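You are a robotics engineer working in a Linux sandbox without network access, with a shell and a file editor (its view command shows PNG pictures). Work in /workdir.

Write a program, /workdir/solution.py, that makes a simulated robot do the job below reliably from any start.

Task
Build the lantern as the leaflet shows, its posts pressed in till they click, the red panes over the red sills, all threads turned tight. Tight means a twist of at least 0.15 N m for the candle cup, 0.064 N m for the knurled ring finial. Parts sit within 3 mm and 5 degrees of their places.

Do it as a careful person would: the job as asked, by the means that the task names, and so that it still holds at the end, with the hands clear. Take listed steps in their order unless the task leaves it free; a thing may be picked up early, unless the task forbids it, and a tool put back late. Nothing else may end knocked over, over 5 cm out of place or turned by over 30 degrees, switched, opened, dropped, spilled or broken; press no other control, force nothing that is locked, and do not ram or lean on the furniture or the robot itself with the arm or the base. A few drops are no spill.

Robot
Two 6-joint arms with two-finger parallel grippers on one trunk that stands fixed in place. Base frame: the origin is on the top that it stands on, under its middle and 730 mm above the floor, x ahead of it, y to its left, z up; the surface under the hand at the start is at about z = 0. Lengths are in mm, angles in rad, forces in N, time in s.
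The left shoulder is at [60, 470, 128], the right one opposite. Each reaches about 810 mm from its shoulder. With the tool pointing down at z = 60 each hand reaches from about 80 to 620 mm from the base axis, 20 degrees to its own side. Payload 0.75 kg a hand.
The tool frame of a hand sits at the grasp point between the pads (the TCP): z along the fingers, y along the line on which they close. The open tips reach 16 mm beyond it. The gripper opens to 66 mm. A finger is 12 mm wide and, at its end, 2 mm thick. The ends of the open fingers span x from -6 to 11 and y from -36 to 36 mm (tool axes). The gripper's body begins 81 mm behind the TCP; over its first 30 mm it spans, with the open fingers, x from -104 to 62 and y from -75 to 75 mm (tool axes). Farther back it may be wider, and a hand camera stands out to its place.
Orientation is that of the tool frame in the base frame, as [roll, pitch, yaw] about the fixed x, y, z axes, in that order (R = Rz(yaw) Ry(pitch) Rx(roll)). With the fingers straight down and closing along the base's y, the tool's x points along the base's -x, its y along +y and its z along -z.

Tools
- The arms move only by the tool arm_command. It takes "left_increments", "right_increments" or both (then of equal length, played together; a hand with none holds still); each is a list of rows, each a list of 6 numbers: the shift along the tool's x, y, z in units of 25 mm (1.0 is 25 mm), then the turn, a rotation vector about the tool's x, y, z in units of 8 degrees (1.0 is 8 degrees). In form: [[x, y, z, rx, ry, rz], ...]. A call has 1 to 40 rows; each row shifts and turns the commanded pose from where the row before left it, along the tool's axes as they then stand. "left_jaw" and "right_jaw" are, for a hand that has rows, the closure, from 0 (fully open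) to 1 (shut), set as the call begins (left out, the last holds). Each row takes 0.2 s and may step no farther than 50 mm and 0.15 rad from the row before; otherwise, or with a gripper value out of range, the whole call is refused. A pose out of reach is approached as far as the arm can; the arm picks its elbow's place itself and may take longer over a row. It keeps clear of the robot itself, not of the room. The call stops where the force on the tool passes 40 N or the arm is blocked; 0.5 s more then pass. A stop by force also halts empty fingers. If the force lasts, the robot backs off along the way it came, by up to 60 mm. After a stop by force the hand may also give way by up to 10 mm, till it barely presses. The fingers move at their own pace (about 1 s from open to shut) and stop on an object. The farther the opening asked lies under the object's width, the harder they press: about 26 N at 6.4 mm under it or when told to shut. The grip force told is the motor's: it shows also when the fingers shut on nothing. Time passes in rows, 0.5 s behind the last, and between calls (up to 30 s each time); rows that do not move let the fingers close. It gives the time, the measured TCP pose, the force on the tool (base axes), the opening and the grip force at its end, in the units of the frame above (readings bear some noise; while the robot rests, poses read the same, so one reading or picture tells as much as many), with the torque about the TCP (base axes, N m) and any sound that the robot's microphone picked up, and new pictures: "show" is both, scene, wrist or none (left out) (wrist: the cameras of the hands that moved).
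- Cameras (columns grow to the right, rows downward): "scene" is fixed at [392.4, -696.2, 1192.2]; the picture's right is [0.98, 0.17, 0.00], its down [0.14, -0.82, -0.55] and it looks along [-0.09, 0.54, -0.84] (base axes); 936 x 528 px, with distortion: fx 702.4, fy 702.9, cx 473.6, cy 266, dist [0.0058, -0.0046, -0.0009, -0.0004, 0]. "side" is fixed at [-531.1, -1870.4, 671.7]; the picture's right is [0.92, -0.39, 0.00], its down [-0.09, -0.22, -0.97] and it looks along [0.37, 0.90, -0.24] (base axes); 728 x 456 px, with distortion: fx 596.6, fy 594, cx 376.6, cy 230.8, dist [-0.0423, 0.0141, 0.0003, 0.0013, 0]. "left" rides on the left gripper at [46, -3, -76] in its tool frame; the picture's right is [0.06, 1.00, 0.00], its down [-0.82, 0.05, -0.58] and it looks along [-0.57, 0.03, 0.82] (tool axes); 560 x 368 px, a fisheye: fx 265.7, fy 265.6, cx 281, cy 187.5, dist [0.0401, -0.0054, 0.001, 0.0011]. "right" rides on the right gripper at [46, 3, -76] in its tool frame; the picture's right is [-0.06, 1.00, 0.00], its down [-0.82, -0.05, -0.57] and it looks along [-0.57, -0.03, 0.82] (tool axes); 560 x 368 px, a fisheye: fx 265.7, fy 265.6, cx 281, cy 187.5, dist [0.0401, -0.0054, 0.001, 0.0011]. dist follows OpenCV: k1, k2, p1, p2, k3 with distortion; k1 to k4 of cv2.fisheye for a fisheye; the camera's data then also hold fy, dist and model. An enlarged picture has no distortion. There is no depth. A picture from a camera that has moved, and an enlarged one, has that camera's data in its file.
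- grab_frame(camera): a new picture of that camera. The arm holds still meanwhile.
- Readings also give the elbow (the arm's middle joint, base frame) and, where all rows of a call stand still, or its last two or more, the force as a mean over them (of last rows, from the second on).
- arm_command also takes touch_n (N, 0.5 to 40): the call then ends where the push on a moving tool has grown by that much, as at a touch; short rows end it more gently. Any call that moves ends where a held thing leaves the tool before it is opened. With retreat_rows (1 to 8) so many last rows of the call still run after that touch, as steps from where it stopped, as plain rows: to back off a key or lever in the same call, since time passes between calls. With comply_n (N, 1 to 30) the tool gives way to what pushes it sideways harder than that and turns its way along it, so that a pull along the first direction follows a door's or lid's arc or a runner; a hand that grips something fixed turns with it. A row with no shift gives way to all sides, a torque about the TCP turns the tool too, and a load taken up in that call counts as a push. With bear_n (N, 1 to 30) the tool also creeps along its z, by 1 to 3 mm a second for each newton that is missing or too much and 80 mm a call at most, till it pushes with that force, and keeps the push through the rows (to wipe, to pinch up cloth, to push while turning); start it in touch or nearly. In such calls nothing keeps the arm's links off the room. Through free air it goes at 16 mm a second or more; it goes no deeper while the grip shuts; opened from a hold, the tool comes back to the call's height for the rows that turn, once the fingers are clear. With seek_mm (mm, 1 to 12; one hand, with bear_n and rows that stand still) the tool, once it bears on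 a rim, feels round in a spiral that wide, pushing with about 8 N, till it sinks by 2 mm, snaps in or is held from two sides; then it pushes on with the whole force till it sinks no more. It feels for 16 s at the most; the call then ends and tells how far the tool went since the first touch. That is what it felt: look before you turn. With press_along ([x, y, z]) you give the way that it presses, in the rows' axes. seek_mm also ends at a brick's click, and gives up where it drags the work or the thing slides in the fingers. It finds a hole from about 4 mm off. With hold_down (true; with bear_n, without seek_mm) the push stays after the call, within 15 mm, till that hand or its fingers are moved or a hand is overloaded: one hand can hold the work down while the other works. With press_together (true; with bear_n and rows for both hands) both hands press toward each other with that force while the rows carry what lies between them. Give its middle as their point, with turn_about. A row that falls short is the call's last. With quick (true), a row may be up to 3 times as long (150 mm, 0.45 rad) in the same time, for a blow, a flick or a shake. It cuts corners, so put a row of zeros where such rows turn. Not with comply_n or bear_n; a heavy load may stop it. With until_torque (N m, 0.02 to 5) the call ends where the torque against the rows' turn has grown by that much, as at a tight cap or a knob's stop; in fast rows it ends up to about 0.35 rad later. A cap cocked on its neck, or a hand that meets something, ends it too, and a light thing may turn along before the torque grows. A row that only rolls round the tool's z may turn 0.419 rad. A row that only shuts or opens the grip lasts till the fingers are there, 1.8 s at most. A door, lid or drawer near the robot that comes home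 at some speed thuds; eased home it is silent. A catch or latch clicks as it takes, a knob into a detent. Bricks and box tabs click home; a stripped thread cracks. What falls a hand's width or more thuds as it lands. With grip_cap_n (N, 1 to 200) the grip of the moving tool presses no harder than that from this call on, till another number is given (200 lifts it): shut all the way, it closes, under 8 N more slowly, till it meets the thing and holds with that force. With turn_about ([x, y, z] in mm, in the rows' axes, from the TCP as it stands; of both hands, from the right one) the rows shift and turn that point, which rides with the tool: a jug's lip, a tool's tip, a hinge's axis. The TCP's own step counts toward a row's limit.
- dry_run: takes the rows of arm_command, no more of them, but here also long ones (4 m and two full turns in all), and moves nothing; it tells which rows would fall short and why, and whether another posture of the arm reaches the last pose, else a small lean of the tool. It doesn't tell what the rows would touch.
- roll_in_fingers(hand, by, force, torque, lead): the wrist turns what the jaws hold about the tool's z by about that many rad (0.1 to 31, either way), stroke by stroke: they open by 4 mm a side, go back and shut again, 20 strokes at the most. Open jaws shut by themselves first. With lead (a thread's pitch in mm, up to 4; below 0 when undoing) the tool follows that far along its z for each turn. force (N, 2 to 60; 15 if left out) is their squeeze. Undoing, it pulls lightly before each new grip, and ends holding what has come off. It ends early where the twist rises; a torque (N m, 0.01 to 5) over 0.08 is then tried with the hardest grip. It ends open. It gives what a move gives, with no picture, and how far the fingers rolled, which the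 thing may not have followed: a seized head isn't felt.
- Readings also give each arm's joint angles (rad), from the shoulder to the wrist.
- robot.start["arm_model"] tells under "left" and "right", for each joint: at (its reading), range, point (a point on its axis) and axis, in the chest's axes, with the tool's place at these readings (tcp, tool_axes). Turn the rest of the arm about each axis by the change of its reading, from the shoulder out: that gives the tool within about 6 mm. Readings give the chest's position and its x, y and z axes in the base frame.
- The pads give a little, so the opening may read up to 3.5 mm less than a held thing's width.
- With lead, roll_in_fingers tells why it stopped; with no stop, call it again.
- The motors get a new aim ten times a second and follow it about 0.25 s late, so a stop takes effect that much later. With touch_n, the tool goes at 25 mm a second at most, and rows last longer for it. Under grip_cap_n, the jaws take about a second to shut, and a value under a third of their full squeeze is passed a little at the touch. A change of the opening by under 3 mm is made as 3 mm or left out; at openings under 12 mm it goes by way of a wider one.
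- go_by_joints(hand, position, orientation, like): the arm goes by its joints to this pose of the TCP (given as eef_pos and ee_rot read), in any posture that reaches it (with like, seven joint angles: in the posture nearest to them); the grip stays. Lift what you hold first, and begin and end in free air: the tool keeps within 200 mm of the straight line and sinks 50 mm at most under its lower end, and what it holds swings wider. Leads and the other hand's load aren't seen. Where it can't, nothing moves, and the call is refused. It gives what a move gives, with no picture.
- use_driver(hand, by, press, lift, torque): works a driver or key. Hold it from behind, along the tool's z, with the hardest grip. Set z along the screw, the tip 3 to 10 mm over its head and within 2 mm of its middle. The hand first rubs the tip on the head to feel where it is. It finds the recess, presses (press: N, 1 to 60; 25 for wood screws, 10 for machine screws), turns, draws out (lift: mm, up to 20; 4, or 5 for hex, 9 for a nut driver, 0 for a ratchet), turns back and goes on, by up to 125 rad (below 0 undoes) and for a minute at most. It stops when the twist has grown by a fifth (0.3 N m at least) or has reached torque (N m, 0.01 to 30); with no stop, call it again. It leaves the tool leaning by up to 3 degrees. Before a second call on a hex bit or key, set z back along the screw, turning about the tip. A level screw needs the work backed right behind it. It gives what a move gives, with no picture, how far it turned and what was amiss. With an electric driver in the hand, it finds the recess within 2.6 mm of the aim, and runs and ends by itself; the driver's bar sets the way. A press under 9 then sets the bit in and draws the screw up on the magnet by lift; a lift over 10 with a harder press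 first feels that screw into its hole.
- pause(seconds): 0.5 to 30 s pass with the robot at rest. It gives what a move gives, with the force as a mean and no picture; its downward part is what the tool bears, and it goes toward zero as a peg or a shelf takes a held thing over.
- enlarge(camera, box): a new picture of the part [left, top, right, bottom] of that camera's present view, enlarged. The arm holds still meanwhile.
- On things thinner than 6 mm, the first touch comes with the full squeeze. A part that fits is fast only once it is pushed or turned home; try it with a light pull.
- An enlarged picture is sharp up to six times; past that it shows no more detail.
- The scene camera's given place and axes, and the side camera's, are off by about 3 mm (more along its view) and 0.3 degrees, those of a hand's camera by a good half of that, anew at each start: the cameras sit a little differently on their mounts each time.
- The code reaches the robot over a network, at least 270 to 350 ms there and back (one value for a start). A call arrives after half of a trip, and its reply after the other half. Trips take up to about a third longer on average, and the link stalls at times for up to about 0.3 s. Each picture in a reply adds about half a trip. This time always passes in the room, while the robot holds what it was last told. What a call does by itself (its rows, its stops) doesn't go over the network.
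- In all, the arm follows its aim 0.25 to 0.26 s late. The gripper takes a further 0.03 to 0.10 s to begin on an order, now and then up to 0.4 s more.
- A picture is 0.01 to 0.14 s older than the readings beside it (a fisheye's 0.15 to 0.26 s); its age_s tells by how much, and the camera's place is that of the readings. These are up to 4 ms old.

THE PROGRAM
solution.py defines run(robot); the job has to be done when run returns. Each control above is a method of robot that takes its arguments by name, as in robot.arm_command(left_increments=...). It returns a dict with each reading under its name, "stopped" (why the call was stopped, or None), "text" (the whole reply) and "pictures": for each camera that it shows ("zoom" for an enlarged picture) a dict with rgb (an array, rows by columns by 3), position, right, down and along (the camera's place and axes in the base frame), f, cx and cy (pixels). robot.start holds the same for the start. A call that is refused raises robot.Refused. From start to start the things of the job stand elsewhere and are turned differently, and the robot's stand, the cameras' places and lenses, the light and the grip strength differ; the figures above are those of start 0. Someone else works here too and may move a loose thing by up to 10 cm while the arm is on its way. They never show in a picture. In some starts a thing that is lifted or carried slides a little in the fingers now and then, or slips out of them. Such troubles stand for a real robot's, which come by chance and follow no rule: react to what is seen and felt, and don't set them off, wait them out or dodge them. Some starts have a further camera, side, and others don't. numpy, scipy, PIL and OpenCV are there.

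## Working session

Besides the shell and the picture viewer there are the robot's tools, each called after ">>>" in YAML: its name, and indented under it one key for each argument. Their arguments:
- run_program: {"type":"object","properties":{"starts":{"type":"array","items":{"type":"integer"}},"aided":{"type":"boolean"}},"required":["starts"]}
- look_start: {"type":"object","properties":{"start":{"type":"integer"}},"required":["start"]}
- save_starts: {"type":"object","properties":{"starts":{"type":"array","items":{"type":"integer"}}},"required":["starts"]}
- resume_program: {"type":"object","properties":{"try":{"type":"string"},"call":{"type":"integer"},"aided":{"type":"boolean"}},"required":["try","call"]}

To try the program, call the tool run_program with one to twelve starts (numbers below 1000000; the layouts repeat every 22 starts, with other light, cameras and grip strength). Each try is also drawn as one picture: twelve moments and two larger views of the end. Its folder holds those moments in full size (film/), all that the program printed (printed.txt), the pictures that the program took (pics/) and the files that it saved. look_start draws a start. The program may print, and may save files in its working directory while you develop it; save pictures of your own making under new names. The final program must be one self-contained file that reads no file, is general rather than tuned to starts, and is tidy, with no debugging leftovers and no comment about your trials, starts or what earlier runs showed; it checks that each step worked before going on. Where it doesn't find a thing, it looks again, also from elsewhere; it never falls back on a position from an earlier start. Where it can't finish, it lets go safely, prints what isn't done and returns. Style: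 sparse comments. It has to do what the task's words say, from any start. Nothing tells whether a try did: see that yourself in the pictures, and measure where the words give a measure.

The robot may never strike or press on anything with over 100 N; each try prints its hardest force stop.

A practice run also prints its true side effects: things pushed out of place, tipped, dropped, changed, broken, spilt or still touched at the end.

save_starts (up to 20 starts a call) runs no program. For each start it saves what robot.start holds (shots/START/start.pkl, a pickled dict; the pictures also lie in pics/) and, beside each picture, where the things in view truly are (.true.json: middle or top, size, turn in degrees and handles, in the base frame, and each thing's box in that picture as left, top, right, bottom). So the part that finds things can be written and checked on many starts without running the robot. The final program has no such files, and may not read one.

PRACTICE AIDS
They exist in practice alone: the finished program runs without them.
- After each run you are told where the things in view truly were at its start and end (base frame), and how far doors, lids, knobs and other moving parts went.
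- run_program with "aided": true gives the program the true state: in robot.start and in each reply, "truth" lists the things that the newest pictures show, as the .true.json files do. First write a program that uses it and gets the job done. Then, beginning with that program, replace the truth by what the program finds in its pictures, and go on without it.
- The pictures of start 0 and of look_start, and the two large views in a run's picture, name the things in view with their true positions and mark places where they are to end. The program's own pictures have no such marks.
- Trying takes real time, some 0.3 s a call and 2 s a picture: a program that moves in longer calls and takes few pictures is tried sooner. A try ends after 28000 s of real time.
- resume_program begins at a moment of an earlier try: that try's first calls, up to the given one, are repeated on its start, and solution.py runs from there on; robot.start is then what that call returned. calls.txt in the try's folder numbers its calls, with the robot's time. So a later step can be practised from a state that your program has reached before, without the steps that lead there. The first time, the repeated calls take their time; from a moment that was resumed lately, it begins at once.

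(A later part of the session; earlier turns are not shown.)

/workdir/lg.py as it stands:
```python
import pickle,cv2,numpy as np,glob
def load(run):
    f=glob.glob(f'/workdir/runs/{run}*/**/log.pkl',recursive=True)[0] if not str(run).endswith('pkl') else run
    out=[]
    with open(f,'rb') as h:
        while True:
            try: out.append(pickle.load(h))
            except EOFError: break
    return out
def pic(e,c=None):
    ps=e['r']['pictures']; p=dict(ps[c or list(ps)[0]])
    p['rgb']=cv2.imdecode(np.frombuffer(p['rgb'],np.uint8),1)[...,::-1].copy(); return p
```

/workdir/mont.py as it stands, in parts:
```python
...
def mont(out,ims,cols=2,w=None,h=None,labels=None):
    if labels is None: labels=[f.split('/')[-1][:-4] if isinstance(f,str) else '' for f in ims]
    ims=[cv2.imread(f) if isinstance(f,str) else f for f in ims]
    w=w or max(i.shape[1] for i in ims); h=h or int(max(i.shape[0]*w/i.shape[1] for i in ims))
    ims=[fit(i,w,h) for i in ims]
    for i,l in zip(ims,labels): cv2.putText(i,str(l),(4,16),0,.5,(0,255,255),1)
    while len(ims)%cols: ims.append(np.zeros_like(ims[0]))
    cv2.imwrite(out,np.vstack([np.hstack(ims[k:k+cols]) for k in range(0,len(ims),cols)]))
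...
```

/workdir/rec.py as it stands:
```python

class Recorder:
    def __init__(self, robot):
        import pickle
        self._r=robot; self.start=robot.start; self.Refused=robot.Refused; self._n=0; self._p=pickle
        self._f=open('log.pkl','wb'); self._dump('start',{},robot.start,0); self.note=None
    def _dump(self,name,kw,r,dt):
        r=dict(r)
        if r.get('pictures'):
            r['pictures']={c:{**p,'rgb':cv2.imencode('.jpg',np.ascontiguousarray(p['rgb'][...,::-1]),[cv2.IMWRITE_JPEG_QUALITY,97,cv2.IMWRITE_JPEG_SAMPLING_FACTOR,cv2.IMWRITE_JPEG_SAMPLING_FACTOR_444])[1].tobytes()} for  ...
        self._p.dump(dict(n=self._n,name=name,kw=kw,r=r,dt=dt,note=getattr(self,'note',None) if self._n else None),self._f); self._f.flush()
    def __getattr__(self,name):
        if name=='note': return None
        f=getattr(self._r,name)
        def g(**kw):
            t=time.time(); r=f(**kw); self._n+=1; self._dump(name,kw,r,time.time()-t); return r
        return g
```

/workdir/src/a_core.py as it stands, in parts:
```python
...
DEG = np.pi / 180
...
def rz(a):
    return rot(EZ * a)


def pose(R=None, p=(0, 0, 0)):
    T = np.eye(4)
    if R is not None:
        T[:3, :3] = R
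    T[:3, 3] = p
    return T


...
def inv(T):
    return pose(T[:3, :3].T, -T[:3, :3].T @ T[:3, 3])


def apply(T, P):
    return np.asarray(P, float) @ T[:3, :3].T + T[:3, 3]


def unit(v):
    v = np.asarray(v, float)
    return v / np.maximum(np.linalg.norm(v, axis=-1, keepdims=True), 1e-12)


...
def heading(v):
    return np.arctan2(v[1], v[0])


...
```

View /workdir/v/a.png

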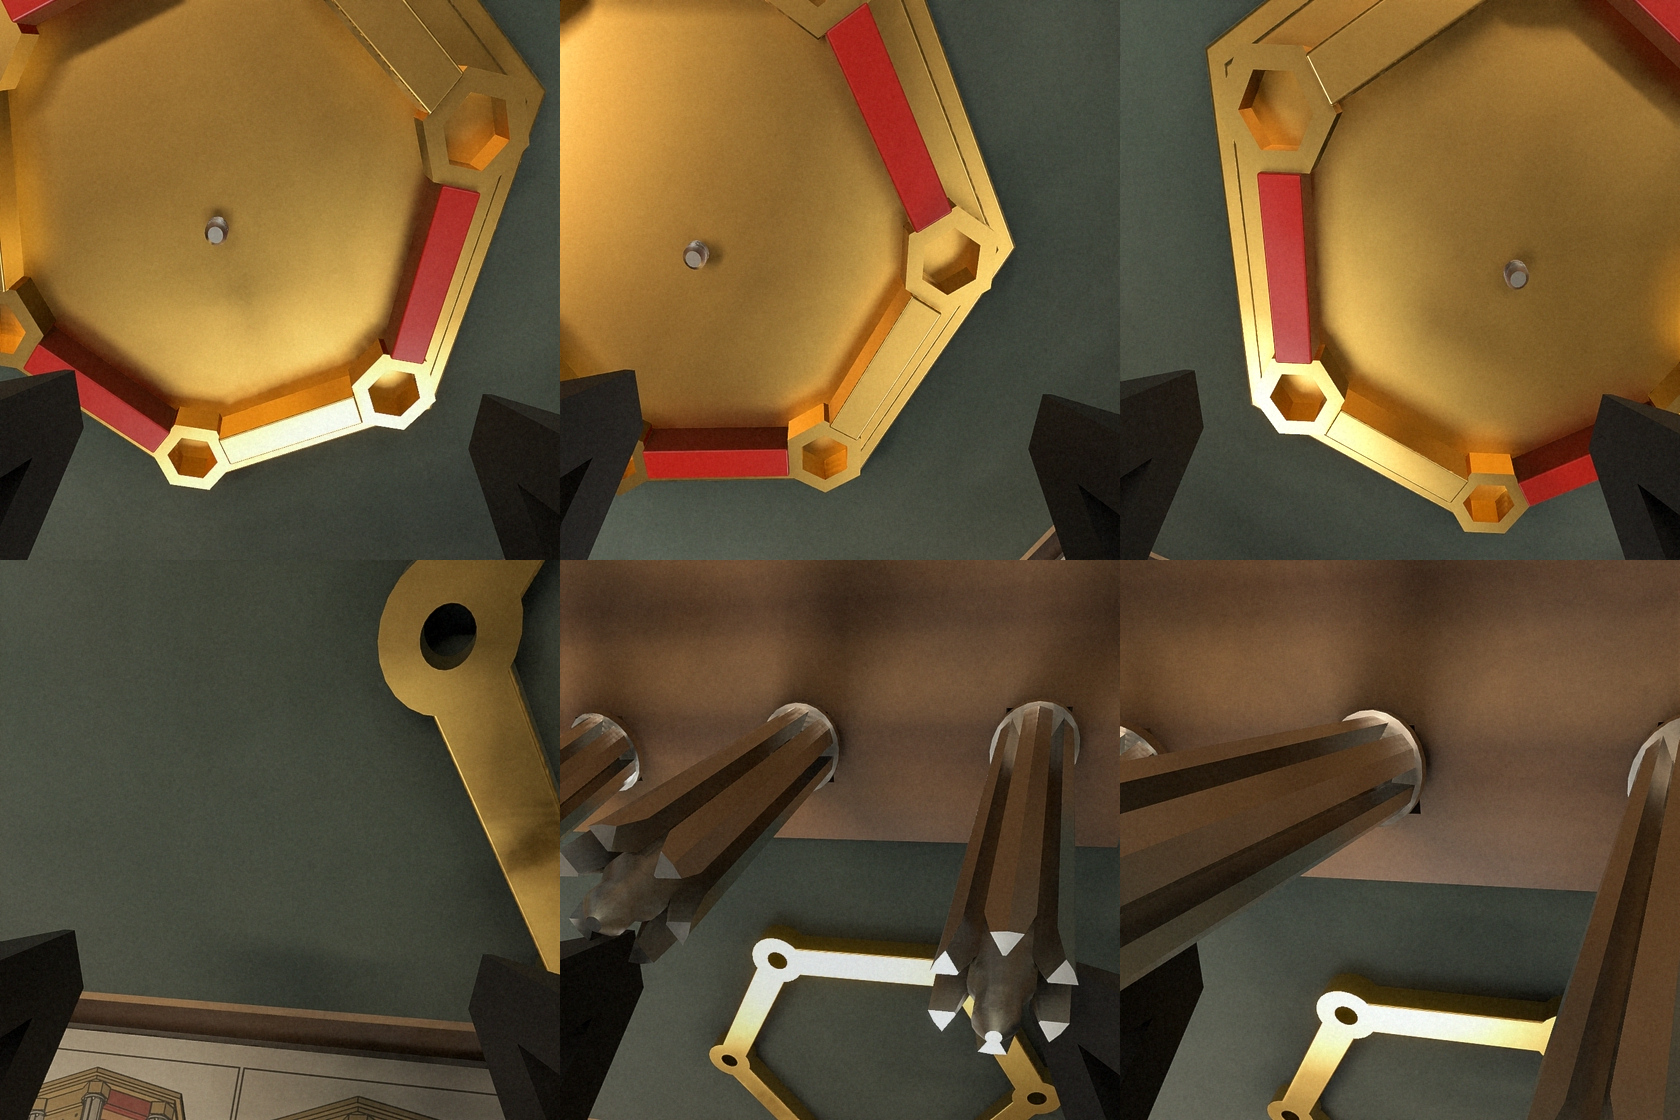

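```bash
cd /workdir; cat > src/b_view.py <<'E'


# ---------------------------------------------------------------- pictures

class View:
    """One picture and its camera; T is the camera's pose in the base frame."""

    def __init__(self, data):
        self.rgb = data.get('rgb')
        self.size = np.array(self.rgb.shape[1::-1])
        self.f = np.array([data['f'], data.get('fy', data['f'])])
        self.c = np.array([data['cx'], data['cy']])
        self.kind, self.dist = data.get('model'), np.array(data.get('dist', ()), float)
        axes = np.array([data['right'], data['down'], data['along']], float).T
        self.told = pose(Rotation.from_matrix(axes).as_matrix(), data['position'])
        self.T = self.told.copy()
        self.blockers = []

    def pixels(self, C):
        z = np.maximum(C[..., 2:], 1e-3)
        xy = C[..., :2] / z
        if self.kind == 'fisheye':
            r = np.maximum(np.linalg.norm(C[..., :2], axis=-1, keepdims=True), 1e-9)
            t = np.minimum(np.arctan2(r, C[..., 2:]), 1.7)
            xy = C[..., :2] / r * t * np.polyval(np.r_[self.dist[::-1], 1], t * t)
        elif self.kind:
            k1, k2, p1, p2, k3 = self.dist
            x, y = np.moveaxis(np.clip(xy, -1.3, 1.3), -1, 0)
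            r2 = x * x + y * y
            g = r2 * (k1 + r2 * (k2 + r2 * k3))
            xy = xy + np.stack([x * g + 2 * p1 * x * y + p2 * (r2 + 2 * x * x),
                                y * g + 2 * p2 * x * y + p1 * (r2 + 2 * y * y)], -1)
        return xy * self.f + self.c

    def project(self, P):
        return self.pixels(apply(inv(self.T), P))

    def rays(self, uv):
        uv = np.asarray(uv, float)
        flat = uv.reshape(-1, 1, 2)
        K = np.array([[self.f[0], 0, self.c[0]], [0, self.f[1], self.c[1]], [0, 0, 1]])
        if self.kind == 'fisheye':
            xy = cv2.fisheye.undistortPoints(flat, K, self.dist)
        else:
            xy = cv2.undistortPoints(flat, K, self.dist if self.kind else None)
        d = np.c_[xy.reshape(-1, 2), np.ones(len(flat))] @ self.T[:3, :3].T
        return unit(d).reshape(uv.shape[:-1] + (3,))

    def on_plane(self, uv, z):
        d = self.rays(uv)
        return self.T[:3, 3] + d * ((z - self.T[2, 3]) / d[..., 2:])

    def inside(self, uv, margin=0):
        return ((uv >= margin) & (uv <= self.size - 1 - margin)).all(-1)

    def scale(self, p):
        """Pixels to the millimetre at point p."""
        C = apply(inv(self.T), p)
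        return self.f[0] / max(np.linalg.norm(C) if self.kind == 'fisheye' else C[2], 1)

    def box(self, points, margin=4):
        uv = self.project(points)
        lo = np.clip(uv.min(0) - margin, 0, self.size - 24)
        hi = np.clip(uv.max(0) + margin, lo + 24, self.size)
        return [int(v) for v in np.r_[lo, hi]]
E
cat > t1.py <<'E'
exec(open('src/a_core.py').read()+open('src/b_view.py').read())
import pickle,json,glob
np.set_printoptions(precision=1,suppress=True,linewidth=200)
stud={14:(511,248),9:(495,328),15:(528,326),21:(517,262),5:(522,263),11:(494,278),19:(494,274),13:(512,333),2:(518,333),4:(522,331)}
for i,uv in stud.items():
    D=pickle.load(open(f'shots/{i}/start.pkl','rb')); v=View(D['pictures']['scene'])
    T={}
    for f in glob.glob(f'shots/{i}/pics/*.true.json'):
        for t in json.load(open(f))['things']: T[(t['name'],tuple(t['centre']))]=t
    ring=[t for t in T.values() if t['name']=='crown ring'][0]
    posts=np.array([t['centre'] for t in T.values() if t['name']=='fluted post']); panes=np.array([t['centre'] for t in T.values() if 'pane' in t['name']])
    a=heading(posts.mean(0)-panes.mean(0))
    b=v.on_plane(uv,24); R=rz((ring['yaw']+90)*DEG)
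    print(i,b,ring['yaw'],(np.array(ring['centre'])-b)@R,(posts.mean(0)-b)@R,(panes.mean(0)-b)@R, np.hypot(*(b[:2]-[60,470])).round(),np.hypot(*(b[:2]-[60,-470])).round())
E
python3 t1.py
cat > exp2.py <<'E'

def run(robot):
    robot=Recorder(robot); s=robot.start
    robot.arm_command(left_increments=[[0.3,0.3,-0.8,0,0,0]]*8,right_increments=[[0.5,-1.2,-0.6,0,0,0]]*8)
    r=robot.grab_frame(camera='scene'); v=View(r['pictures']['scene']); tr=s['truth']+r['truth']
    def get(n): return [t for t in tr if t['name']==n]
    def z(p,r,h):
        P=np.array(p)+np.array([[x,y,zz] for x in(-r,r) for y in(-r,r) for zz in(-h,h)])
        robot.enlarge(camera='scene',box=v.box(P,0))
    ring=get('crown ring')[0]; R=rz((ring['yaw']+90)*DEG)
    b=np.array(ring['centre'])+R@[-75,-180,8]
    z(b,75,10); z(ring['centre'],65,5); z(get('lantern dome')[0]['centre'],55,45)
    z(get('candle cup')[0]['centre'],35,20); z(get('pillar candle')[0]['centre'],35,25)
    posts=np.array([t['centre'] for t in get('fluted post')]); z(posts.mean(0),40,60); z(posts[0]+[0,0,50],30,20)
    z(np.array([t['centre'] for t in tr if 'pane' in t['name']]).mean(0),90,50)
    for dy in(-70,0,70): z(b+R@[-150,dy,-10],50,10)
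E
cat src/a_core.py src/b_view.py rec.py exp2.py > solution.py
```

```text
14 [351.3  11.9  24. ] -93.0 [ 78.  168.4  -9. ] [-83.1 214.5  49. ] [ -13.9 -254.9   36. ] 543.0 563.0
9 [373.5  69.5  24. ] -87.0 [ 80.9 176.5  -9. ] [-79.7 224.5  49. ] [ -15.5 -245.8   36. ] 509.0 624.0
15 [385.6  63.   24. ] -88.0 [ 73.6 176.5  -9. ] [-87.3 223.2  49. ] [ -20.2 -246.8   36. ] 521.0 625.0
21 [371.5  24.7  24. ] -98.0 [ 80.7 184.3  -9. ] [-80.1 230.2  49. ] [ -11.6 -239.1   36. ] 543.0 585.0
5 [384.1  43.5  24. ] -92.0 [ 79.5 184.4  -9. ] [-80.4 231.7  49. ] [ -15.8 -238.5   36. ] 536.0 607.0
11 [328.3  33.1  24. ] -92.0 [ 73.6 174.5  -9. ] [-87.2 220.   49. ] [ -17.5 -248.9   36. ] 513.0 570.0
19 [363.9  59.   24. ] -94.0 [ 75.  176.7  -9. ] [-86.2 223.2  49. ] [ -18.  -246.8   36. ] 511.0 610.0
13 [348.8  79.   24. ] -92.0 [ 81.2 173.   -9. ] [-79.  219.4  49. ] [ -12.6 -250.2   36. ] 486.0 620.0
2 [371.   60.2  24. ] -92.0 [ 76.8 178.6  -9. ] [-83.  226.6  49. ] [ -19.5 -244.    36. ] 514.0 615.0
4 [362.2  33.5  24. ] -96.0 [ 74.6 187.3  -9. ] [-86.5 233.9  49. ] [ -17.9 -235.7   36. ] 531.0 587.0
```

>>> run_program:
  starts: [11,19,9,21,15,7]
  aided: true

```text
start 11: the program ran to its end; ended at 9 s after 13 calls; force stops 0; side effects: none; picture: runs/006_start11/film.png
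truly, at the start (base frame, mm): red glass pane middle [229.0, -168.0, 60.0], turned -92.0 degrees; brass flower panel middle [226.0, -258.0, 60.0], turned -92.0 degrees; red glass pane middle [303.0, -170.0, 60.0], turned -92.0 degrees; brass flower panel middle [301.0, -260.0, 60.0], turned -92.0 degrees; red glass pane middle [378.0, -172.0, 60.0], turned -92.0 degrees; brass flower panel middle [376.0, -262.0, 60.0], turned -92.0 degrees; pillar candle middle [112.0, -217.0, 18.0], turned -91.0 degrees; crown ring middle [408.0, 205.0, 15.0], turned -92.0 degrees; lantern dome middle [465.0, 409.0, 56.0], turned -87.0 degrees; fluted post middle [215.0, 197.0, 73.0], turned -92.0 degrees; fluted post middle [216.0, 257.0, 73.0], turned -92.0 degrees; fluted post middle [218.0, 317.0, 73.0], turned -92.0 degrees; fluted post middle [280.0, 195.0, 73.0], turned -92.0 degrees; fluted post middle [281.0, 255.0, 73.0], turned -92.0 degrees; fluted post middle [283.0, 315.0, 73.0], turned -92.0 degrees; candle cup middle [154.0, 360.0, 15.0], turned 88.0 degrees
truly, at the end (base frame, mm): red glass pane middle [229.0, -168.0, 60.0], turned -92.0 degrees; brass flower panel middle [226.0, -258.0, 60.0], turned -92.0 degrees; red glass pane middle [303.0, -170.0, 60.0], turned -92.0 degrees; brass flower panel middle [301.0, -260.0, 60.0], turned -92.0 degrees; red glass pane middle [378.0, -172.0, 60.0], turned -92.0 degrees; brass flower panel middle [376.0, -262.0, 60.0], turned -92.0 degrees; pillar candle middle [112.0, -217.0, 18.0], turned -91.0 degrees; crown ring middle [408.0, 205.0, 15.0], turned -92.0 degrees; lantern dome middle [465.0, 409.0, 56.0], turned -87.0 degrees; fluted post middle [215.0, 197.0, 73.0], turned -92.0 degrees; fluted post middle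 [216.0, 257.0, 73.0], turned -92.0 degrees; fluted post middle [218.0, 317.0, 73.0], turned -92.0 degrees; fluted post middle [280.0, 195.0, 73.0], turned -92.0 degrees; fluted post middle [281.0, 255.0, 73.0], turned -92.0 degrees; fluted post middle [283.0, 315.0, 73.0], turned -92.0 degrees; candle cup middle [154.0, 360.0, 15.0], turned 88.0 degrees

start 19: the program ran to its end; ended at 9 s after 13 calls; force stops 0; side effects: none; picture: runs/006_start19/film.png
truly, at the start (base frame, mm): red glass pane middle [257.0, -136.0, 60.0], turned -94.0 degrees; brass flower panel middle [251.0, -226.0, 60.0], turned -94.0 degrees; red glass pane middle [332.0, -141.0, 60.0], turned -94.0 degrees; brass flower panel middle [326.0, -231.0, 60.0], turned -94.0 degrees; red glass pane middle [406.0, -146.0, 60.0], turned -94.0 degrees; brass flower panel middle [400.0, -236.0, 60.0], turned -94.0 degrees; pillar candle middle [202.0, -376.0, 23.0], turned 117.0 degrees; crown ring middle [451.0, 230.0, 15.0], turned -94.0 degrees; lantern dome middle [494.0, 431.0, 57.0], turned -104.0 degrees; fluted post middle [257.0, 230.0, 73.0], turned -94.0 degrees; fluted post middle [261.0, 290.0, 73.0], turned -94.0 degrees; fluted post middle [265.0, 350.0, 73.0], turned -94.0 degrees; fluted post middle [322.0, 226.0, 73.0], turned -94.0 degrees; fluted post middle [326.0, 285.0, 73.0], turned -94.0 degrees; fluted post middle [330.0, 345.0, 73.0], turned -94.0 degrees; candle cup middle [327.0, 465.0, 25.0], turned -124.0 degrees
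truly, at the end (base frame, mm): red glass pane middle [257.0, -136.0, 60.0], turned -94.0 degrees; brass flower panel middle [251.0, -226.0, 60.0], turned -94.0 degrees; red glass pane middle [332.0, -141.0, 60.0], turned -94.0 degrees; brass flower panel middle [326.0, -231.0, 60.0], turned -94.0 degrees; red glass pane middle [406.0, -146.0, 60.0], turned -94.0 degrees; brass flower panel middle [400.0, -236.0, 60.0], turned -94.0 degrees; pillar candle middle [202.0, -376.0, 23.0], turned 117.0 degrees; crown ring middle [451.0, 230.0, 15.0], turned -94.0 degrees; lantern dome middle [494.0, 431.0, 57.0], turned -104.0 degrees; fluted post middle [257.0, 230.0, 73.0], turned -94.0 degrees; fluted post middle [261.0, 290.0, 73.0], turned -94.0 degrees; fluted post middle [265.0, 350.0, 73.0], turned -94.0 degrees; fluted post middle [322.0, 226.0, 73.0], turned -94.0 degrees; fluted post middle [326.0, 285.0, 73.0], turned -94.0 degrees; fluted post middle [330.0, 345.0, 73.0], turned -94.0 degrees; candle cup middle [327.0, 465.0, 25.0], turned -124.0 degrees

start 9: the program ran to its end; ended at 9 s after 13 calls; force stops 0; side effects: none; picture: runs/006_start9/film.png
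truly, at the start (base frame, mm): red glass pane middle [294.0, -136.0, 60.0], turned -87.0 degrees; brass flower panel middle [298.0, -225.0, 60.0], turned -87.0 degrees; red glass pane middle [369.0, -132.0, 60.0], turned -87.0 degrees; brass flower panel middle [373.0, -222.0, 60.0], turned -87.0 degrees; red glass pane middle [443.0, -128.0, 60.0], turned -87.0 degrees; brass flower panel middle [448.0, -218.0, 60.0], turned -87.0 degrees; pillar candle middle [244.0, -224.0, 33.0], turned -90.0 degrees; crown ring middle [445.0, 250.0, 15.0], turned -87.0 degrees; lantern dome middle [482.0, 469.0, 54.0], turned -38.0 degrees; fluted post middle [252.0, 228.0, 73.0], turned -87.0 degrees; fluted post middle [250.0, 288.0, 73.0], turned -87.0 degrees; fluted post middle [247.0, 348.0, 73.0], turned -87.0 degrees; fluted post middle [317.0, 231.0, 73.0], turned -87.0 degrees; fluted post middle [315.0, 291.0, 73.0], turned -87.0 degrees; fluted post middle [312.0, 351.0, 73.0], turned -87.0 degrees; candle cup middle [98.0, 316.0, 15.0], turned 128.0 degrees
truly, at the end (base frame, mm): red glass pane middle [294.0, -136.0, 60.0], turned -87.0 degrees; brass flower panel middle [298.0, -225.0, 60.0], turned -87.0 degrees; red glass pane middle [369.0, -132.0, 60.0], turned -87.0 degrees; brass flower panel middle [373.0, -222.0, 60.0], turned -87.0 degrees; red glass pane middle [443.0, -128.0, 60.0], turned -87.0 degrees; brass flower panel middle [448.0, -218.0, 60.0], turned -87.0 degrees; pillar candle middle [244.0, -224.0, 33.0], turned -90.0 degrees; crown ring middle [445.0, 250.0, 15.0], turned -87.0 degrees; lantern dome middle [482.0, 469.0, 54.0], turned -38.0 degrees; fluted post middle [252.0, 228.0, 73.0], turned -87.0 degrees; fluted post middle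 [250.0, 288.0, 73.0], turned -87.0 degrees; fluted post middle [247.0, 348.0, 73.0], turned -87.0 degrees; fluted post middle [317.0, 231.0, 73.0], turned -87.0 degrees; fluted post middle [315.0, 291.0, 73.0], turned -87.0 degrees; fluted post middle [312.0, 351.0, 73.0], turned -87.0 degrees; candle cup middle [98.0, 316.0, 15.0], turned 128.0 degrees

start 21: the program ran to its end; ended at 8 s after 13 calls; force stops 0; side effects: none; picture: runs/006_start21/film.png
truly, at the start (base frame, mm): red glass pane middle [258.0, -156.0, 60.0], turned -98.0 degrees; brass flower panel middle [246.0, -245.0, 60.0], turned -98.0 degrees; red glass pane middle [333.0, -166.0, 60.0], turned -98.0 degrees; brass flower panel middle [321.0, -255.0, 60.0], turned -98.0 degrees; red glass pane middle [407.0, -176.0, 60.0], turned -98.0 degrees; brass flower panel middle [395.0, -265.0, 60.0], turned -98.0 degrees; pillar candle middle [197.0, -266.0, 33.0], turned 3.0 degrees; crown ring middle [477.0, 196.0, 15.0], turned -98.0 degrees; lantern dome middle [525.0, 436.0, 54.0], turned -59.0 degrees; fluted post middle [284.0, 209.0, 73.0], turned -98.0 degrees; fluted post middle [292.0, 268.0, 73.0], turned -98.0 degrees; fluted post middle [300.0, 328.0, 73.0], turned -98.0 degrees; fluted post middle [348.0, 200.0, 73.0], turned -98.0 degrees; fluted post middle [356.0, 259.0, 73.0], turned -98.0 degrees; fluted post middle [365.0, 319.0, 73.0], turned -98.0 degrees; candle cup middle [195.0, 350.0, 15.0], turned -40.0 degrees
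truly, at the end (base frame, mm): red glass pane middle [258.0, -156.0, 60.0], turned -98.0 degrees; brass flower panel middle [246.0, -245.0, 60.0], turned -98.0 degrees; red glass pane middle [333.0, -166.0, 60.0], turned -98.0 degrees; brass flower panel middle [321.0, -255.0, 60.0], turned -98.0 degrees; red glass pane middle [407.0, -176.0, 60.0], turned -98.0 degrees; brass flower panel middle [395.0, -265.0, 60.0], turned -98.0 degrees; pillar candle middle [197.0, -266.0, 33.0], turned 3.0 degrees; crown ring middle [477.0, 196.0, 15.0], turned -98.0 degrees; lantern dome middle [525.0, 436.0, 54.0], turned -59.0 degrees; fluted post middle [284.0, 209.0, 73.0], turned -98.0 degrees; fluted post middle [292.0, 268.0, 73.0], turned -98.0 degrees; fluted post middle [300.0, 328.0, 73.0], turned -98.0 degrees; fluted post middle [348.0, 200.0, 73.0], turned -98.0 degrees; fluted post middle [356.0, 259.0, 73.0], turned -98.0 degrees; fluted post middle [365.0, 319.0, 73.0], turned -98.0 degrees; candle cup middle [195.0, 350.0, 15.0], turned -40.0 degrees

start 15: the program ran to its end; ended at 9 s after 13 calls; force stops 0; side effects: none; picture: runs/006_start15/film.png
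truly, at the start (base frame, mm): red glass pane middle [297.0, -142.0, 60.0], turned -88.0 degrees; brass flower panel middle [301.0, -232.0, 60.0], turned -88.0 degrees; red glass pane middle [372.0, -139.0, 60.0], turned -88.0 degrees; brass flower panel middle [376.0, -229.0, 60.0], turned -88.0 degrees; red glass pane middle [447.0, -137.0, 60.0], turned -88.0 degrees; brass flower panel middle [451.0, -227.0, 60.0], turned -88.0 degrees; pillar candle middle [189.0, -333.0, 18.0], turned -86.0 degrees; crown ring middle [453.0, 242.0, 15.0], turned -88.0 degrees; lantern dome middle [489.0, 422.0, 57.0], turned -23.0 degrees; fluted post middle [260.0, 222.0, 73.0], turned -88.0 degrees; fluted post middle [258.0, 282.0, 73.0], turned -88.0 degrees; fluted post middle [256.0, 342.0, 73.0], turned -88.0 degrees; fluted post middle [325.0, 224.0, 73.0], turned -88.0 degrees; fluted post middle [323.0, 284.0, 73.0], turned -88.0 degrees; fluted post middle [321.0, 344.0, 73.0], turned -88.0 degrees; candle cup middle [139.0, 311.0, 15.0], turned 123.0 degrees
truly, at the end (base frame, mm): red glass pane middle [297.0, -142.0, 60.0], turned -88.0 degrees; brass flower panel middle [301.0, -232.0, 60.0], turned -88.0 degrees; red glass pane middle [372.0, -139.0, 60.0], turned -88.0 degrees; brass flower panel middle [376.0, -229.0, 60.0], turned -88.0 degrees; red glass pane middle [447.0, -137.0, 60.0], turned -88.0 degrees; brass flower panel middle [451.0, -227.0, 60.0], turned -88.0 degrees; pillar candle middle [189.0, -333.0, 18.0], turned -86.0 degrees; crown ring middle [453.0, 242.0, 15.0], turned -88.0 degrees; lantern dome middle [489.0, 422.0, 57.0], turned -23.0 degrees; fluted post middle [260.0, 222.0, 73.0], turned -88.0 degrees; fluted post middle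 [258.0, 282.0, 73.0], turned -88.0 degrees; fluted post middle [256.0, 342.0, 73.0], turned -88.0 degrees; fluted post middle [325.0, 224.0, 73.0], turned -88.0 degrees; fluted post middle [323.0, 284.0, 73.0], turned -88.0 degrees; fluted post middle [321.0, 344.0, 73.0], turned -88.0 degrees; candle cup middle [139.0, 311.0, 15.0], turned 123.0 degrees

start 7: the program ran to its end; ended at 9 s after 13 calls; force stops 0; side effects: none; picture: runs/006_start7/film.png
truly, at the start (base frame, mm): red glass pane middle [273.0, -142.0, 60.0], turned -93.0 degrees; brass flower panel middle [268.0, -231.0, 60.0], turned -93.0 degrees; red glass pane middle [348.0, -146.0, 60.0], turned -93.0 degrees; brass flower panel middle [343.0, -236.0, 60.0], turned -93.0 degrees; red glass pane middle [423.0, -150.0, 60.0], turned -93.0 degrees; brass flower panel middle [418.0, -240.0, 60.0], turned -93.0 degrees; pillar candle middle [205.0, -374.0, 23.0], turned 59.0 degrees; crown ring middle [463.0, 227.0, 15.0], turned -93.0 degrees; lantern dome middle [507.0, 455.0, 57.0], turned 92.0 degrees; fluted post middle [270.0, 224.0, 73.0], turned -93.0 degrees; fluted post middle [273.0, 284.0, 73.0], turned -93.0 degrees; fluted post middle [276.0, 344.0, 73.0], turned -93.0 degrees; fluted post middle [335.0, 221.0, 73.0], turned -93.0 degrees; fluted post middle [338.0, 280.0, 73.0], turned -93.0 degrees; fluted post middle [341.0, 340.0, 73.0], turned -93.0 degrees; candle cup middle [220.0, 460.0, 18.0], turned 18.0 degrees
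truly, at the end (base frame, mm): red glass pane middle [273.0, -142.0, 60.0], turned -93.0 degrees; brass flower panel middle [268.0, -231.0, 60.0], turned -93.0 degrees; red glass pane middle [348.0, -146.0, 60.0], turned -93.0 degrees; brass flower panel middle [343.0, -236.0, 60.0], turned -93.0 degrees; red glass pane middle [423.0, -150.0, 60.0], turned -93.0 degrees; brass flower panel middle [418.0, -240.0, 60.0], turned -93.0 degrees; pillar candle middle [205.0, -374.0, 23.0], turned 59.0 degrees; crown ring middle [463.0, 227.0, 15.0], turned -93.0 degrees; lantern dome middle [507.0, 455.0, 57.0], turned 92.0 degrees; fluted post middle [270.0, 224.0, 73.0], turned -93.0 degrees; fluted post middle [273.0, 284.0, 73.0], turned -93.0 degrees; fluted post middle [276.0, 344.0, 73.0], turned -93.0 degrees; fluted post middle [335.0, 221.0, 73.0], turned -93.0 degrees; fluted post middle [338.0, 280.0, 73.0], turned -93.0 degrees; fluted post middle [341.0, 340.0, 73.0], turned -93.0 degrees; candle cup middle [220.0, 460.0, 18.0], turned 18.0 degrees
```

```bash
ls /workdir/runs
```

```text
003_start15
004_start14
005_start14
006_start11
006_start15
006_start19
006_start21
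006_start7
006_start9
```

```bash
cd /workdir; cat > t1.py <<'E'
from lg import *; from mont import *
Ls=[load(f'006_start{i}') for i in (11,19,9,21,15,7)]
P=lambda i,n: pic(Ls[i][n])['rgb'][...,::-1]
C=lambda im: im[:,205:731]
mont('v/a.png',[C(P(i,6)) for i in range(6)]+[C(P(i,7)) for i in range(6)],6,320)
mont('v/b.png',[P(0,3),P(1,3),P(0,5),P(2,5),P(0,9),P(4,9)],2,936)
E
python3 t1.py
```

```text
(no output)
```

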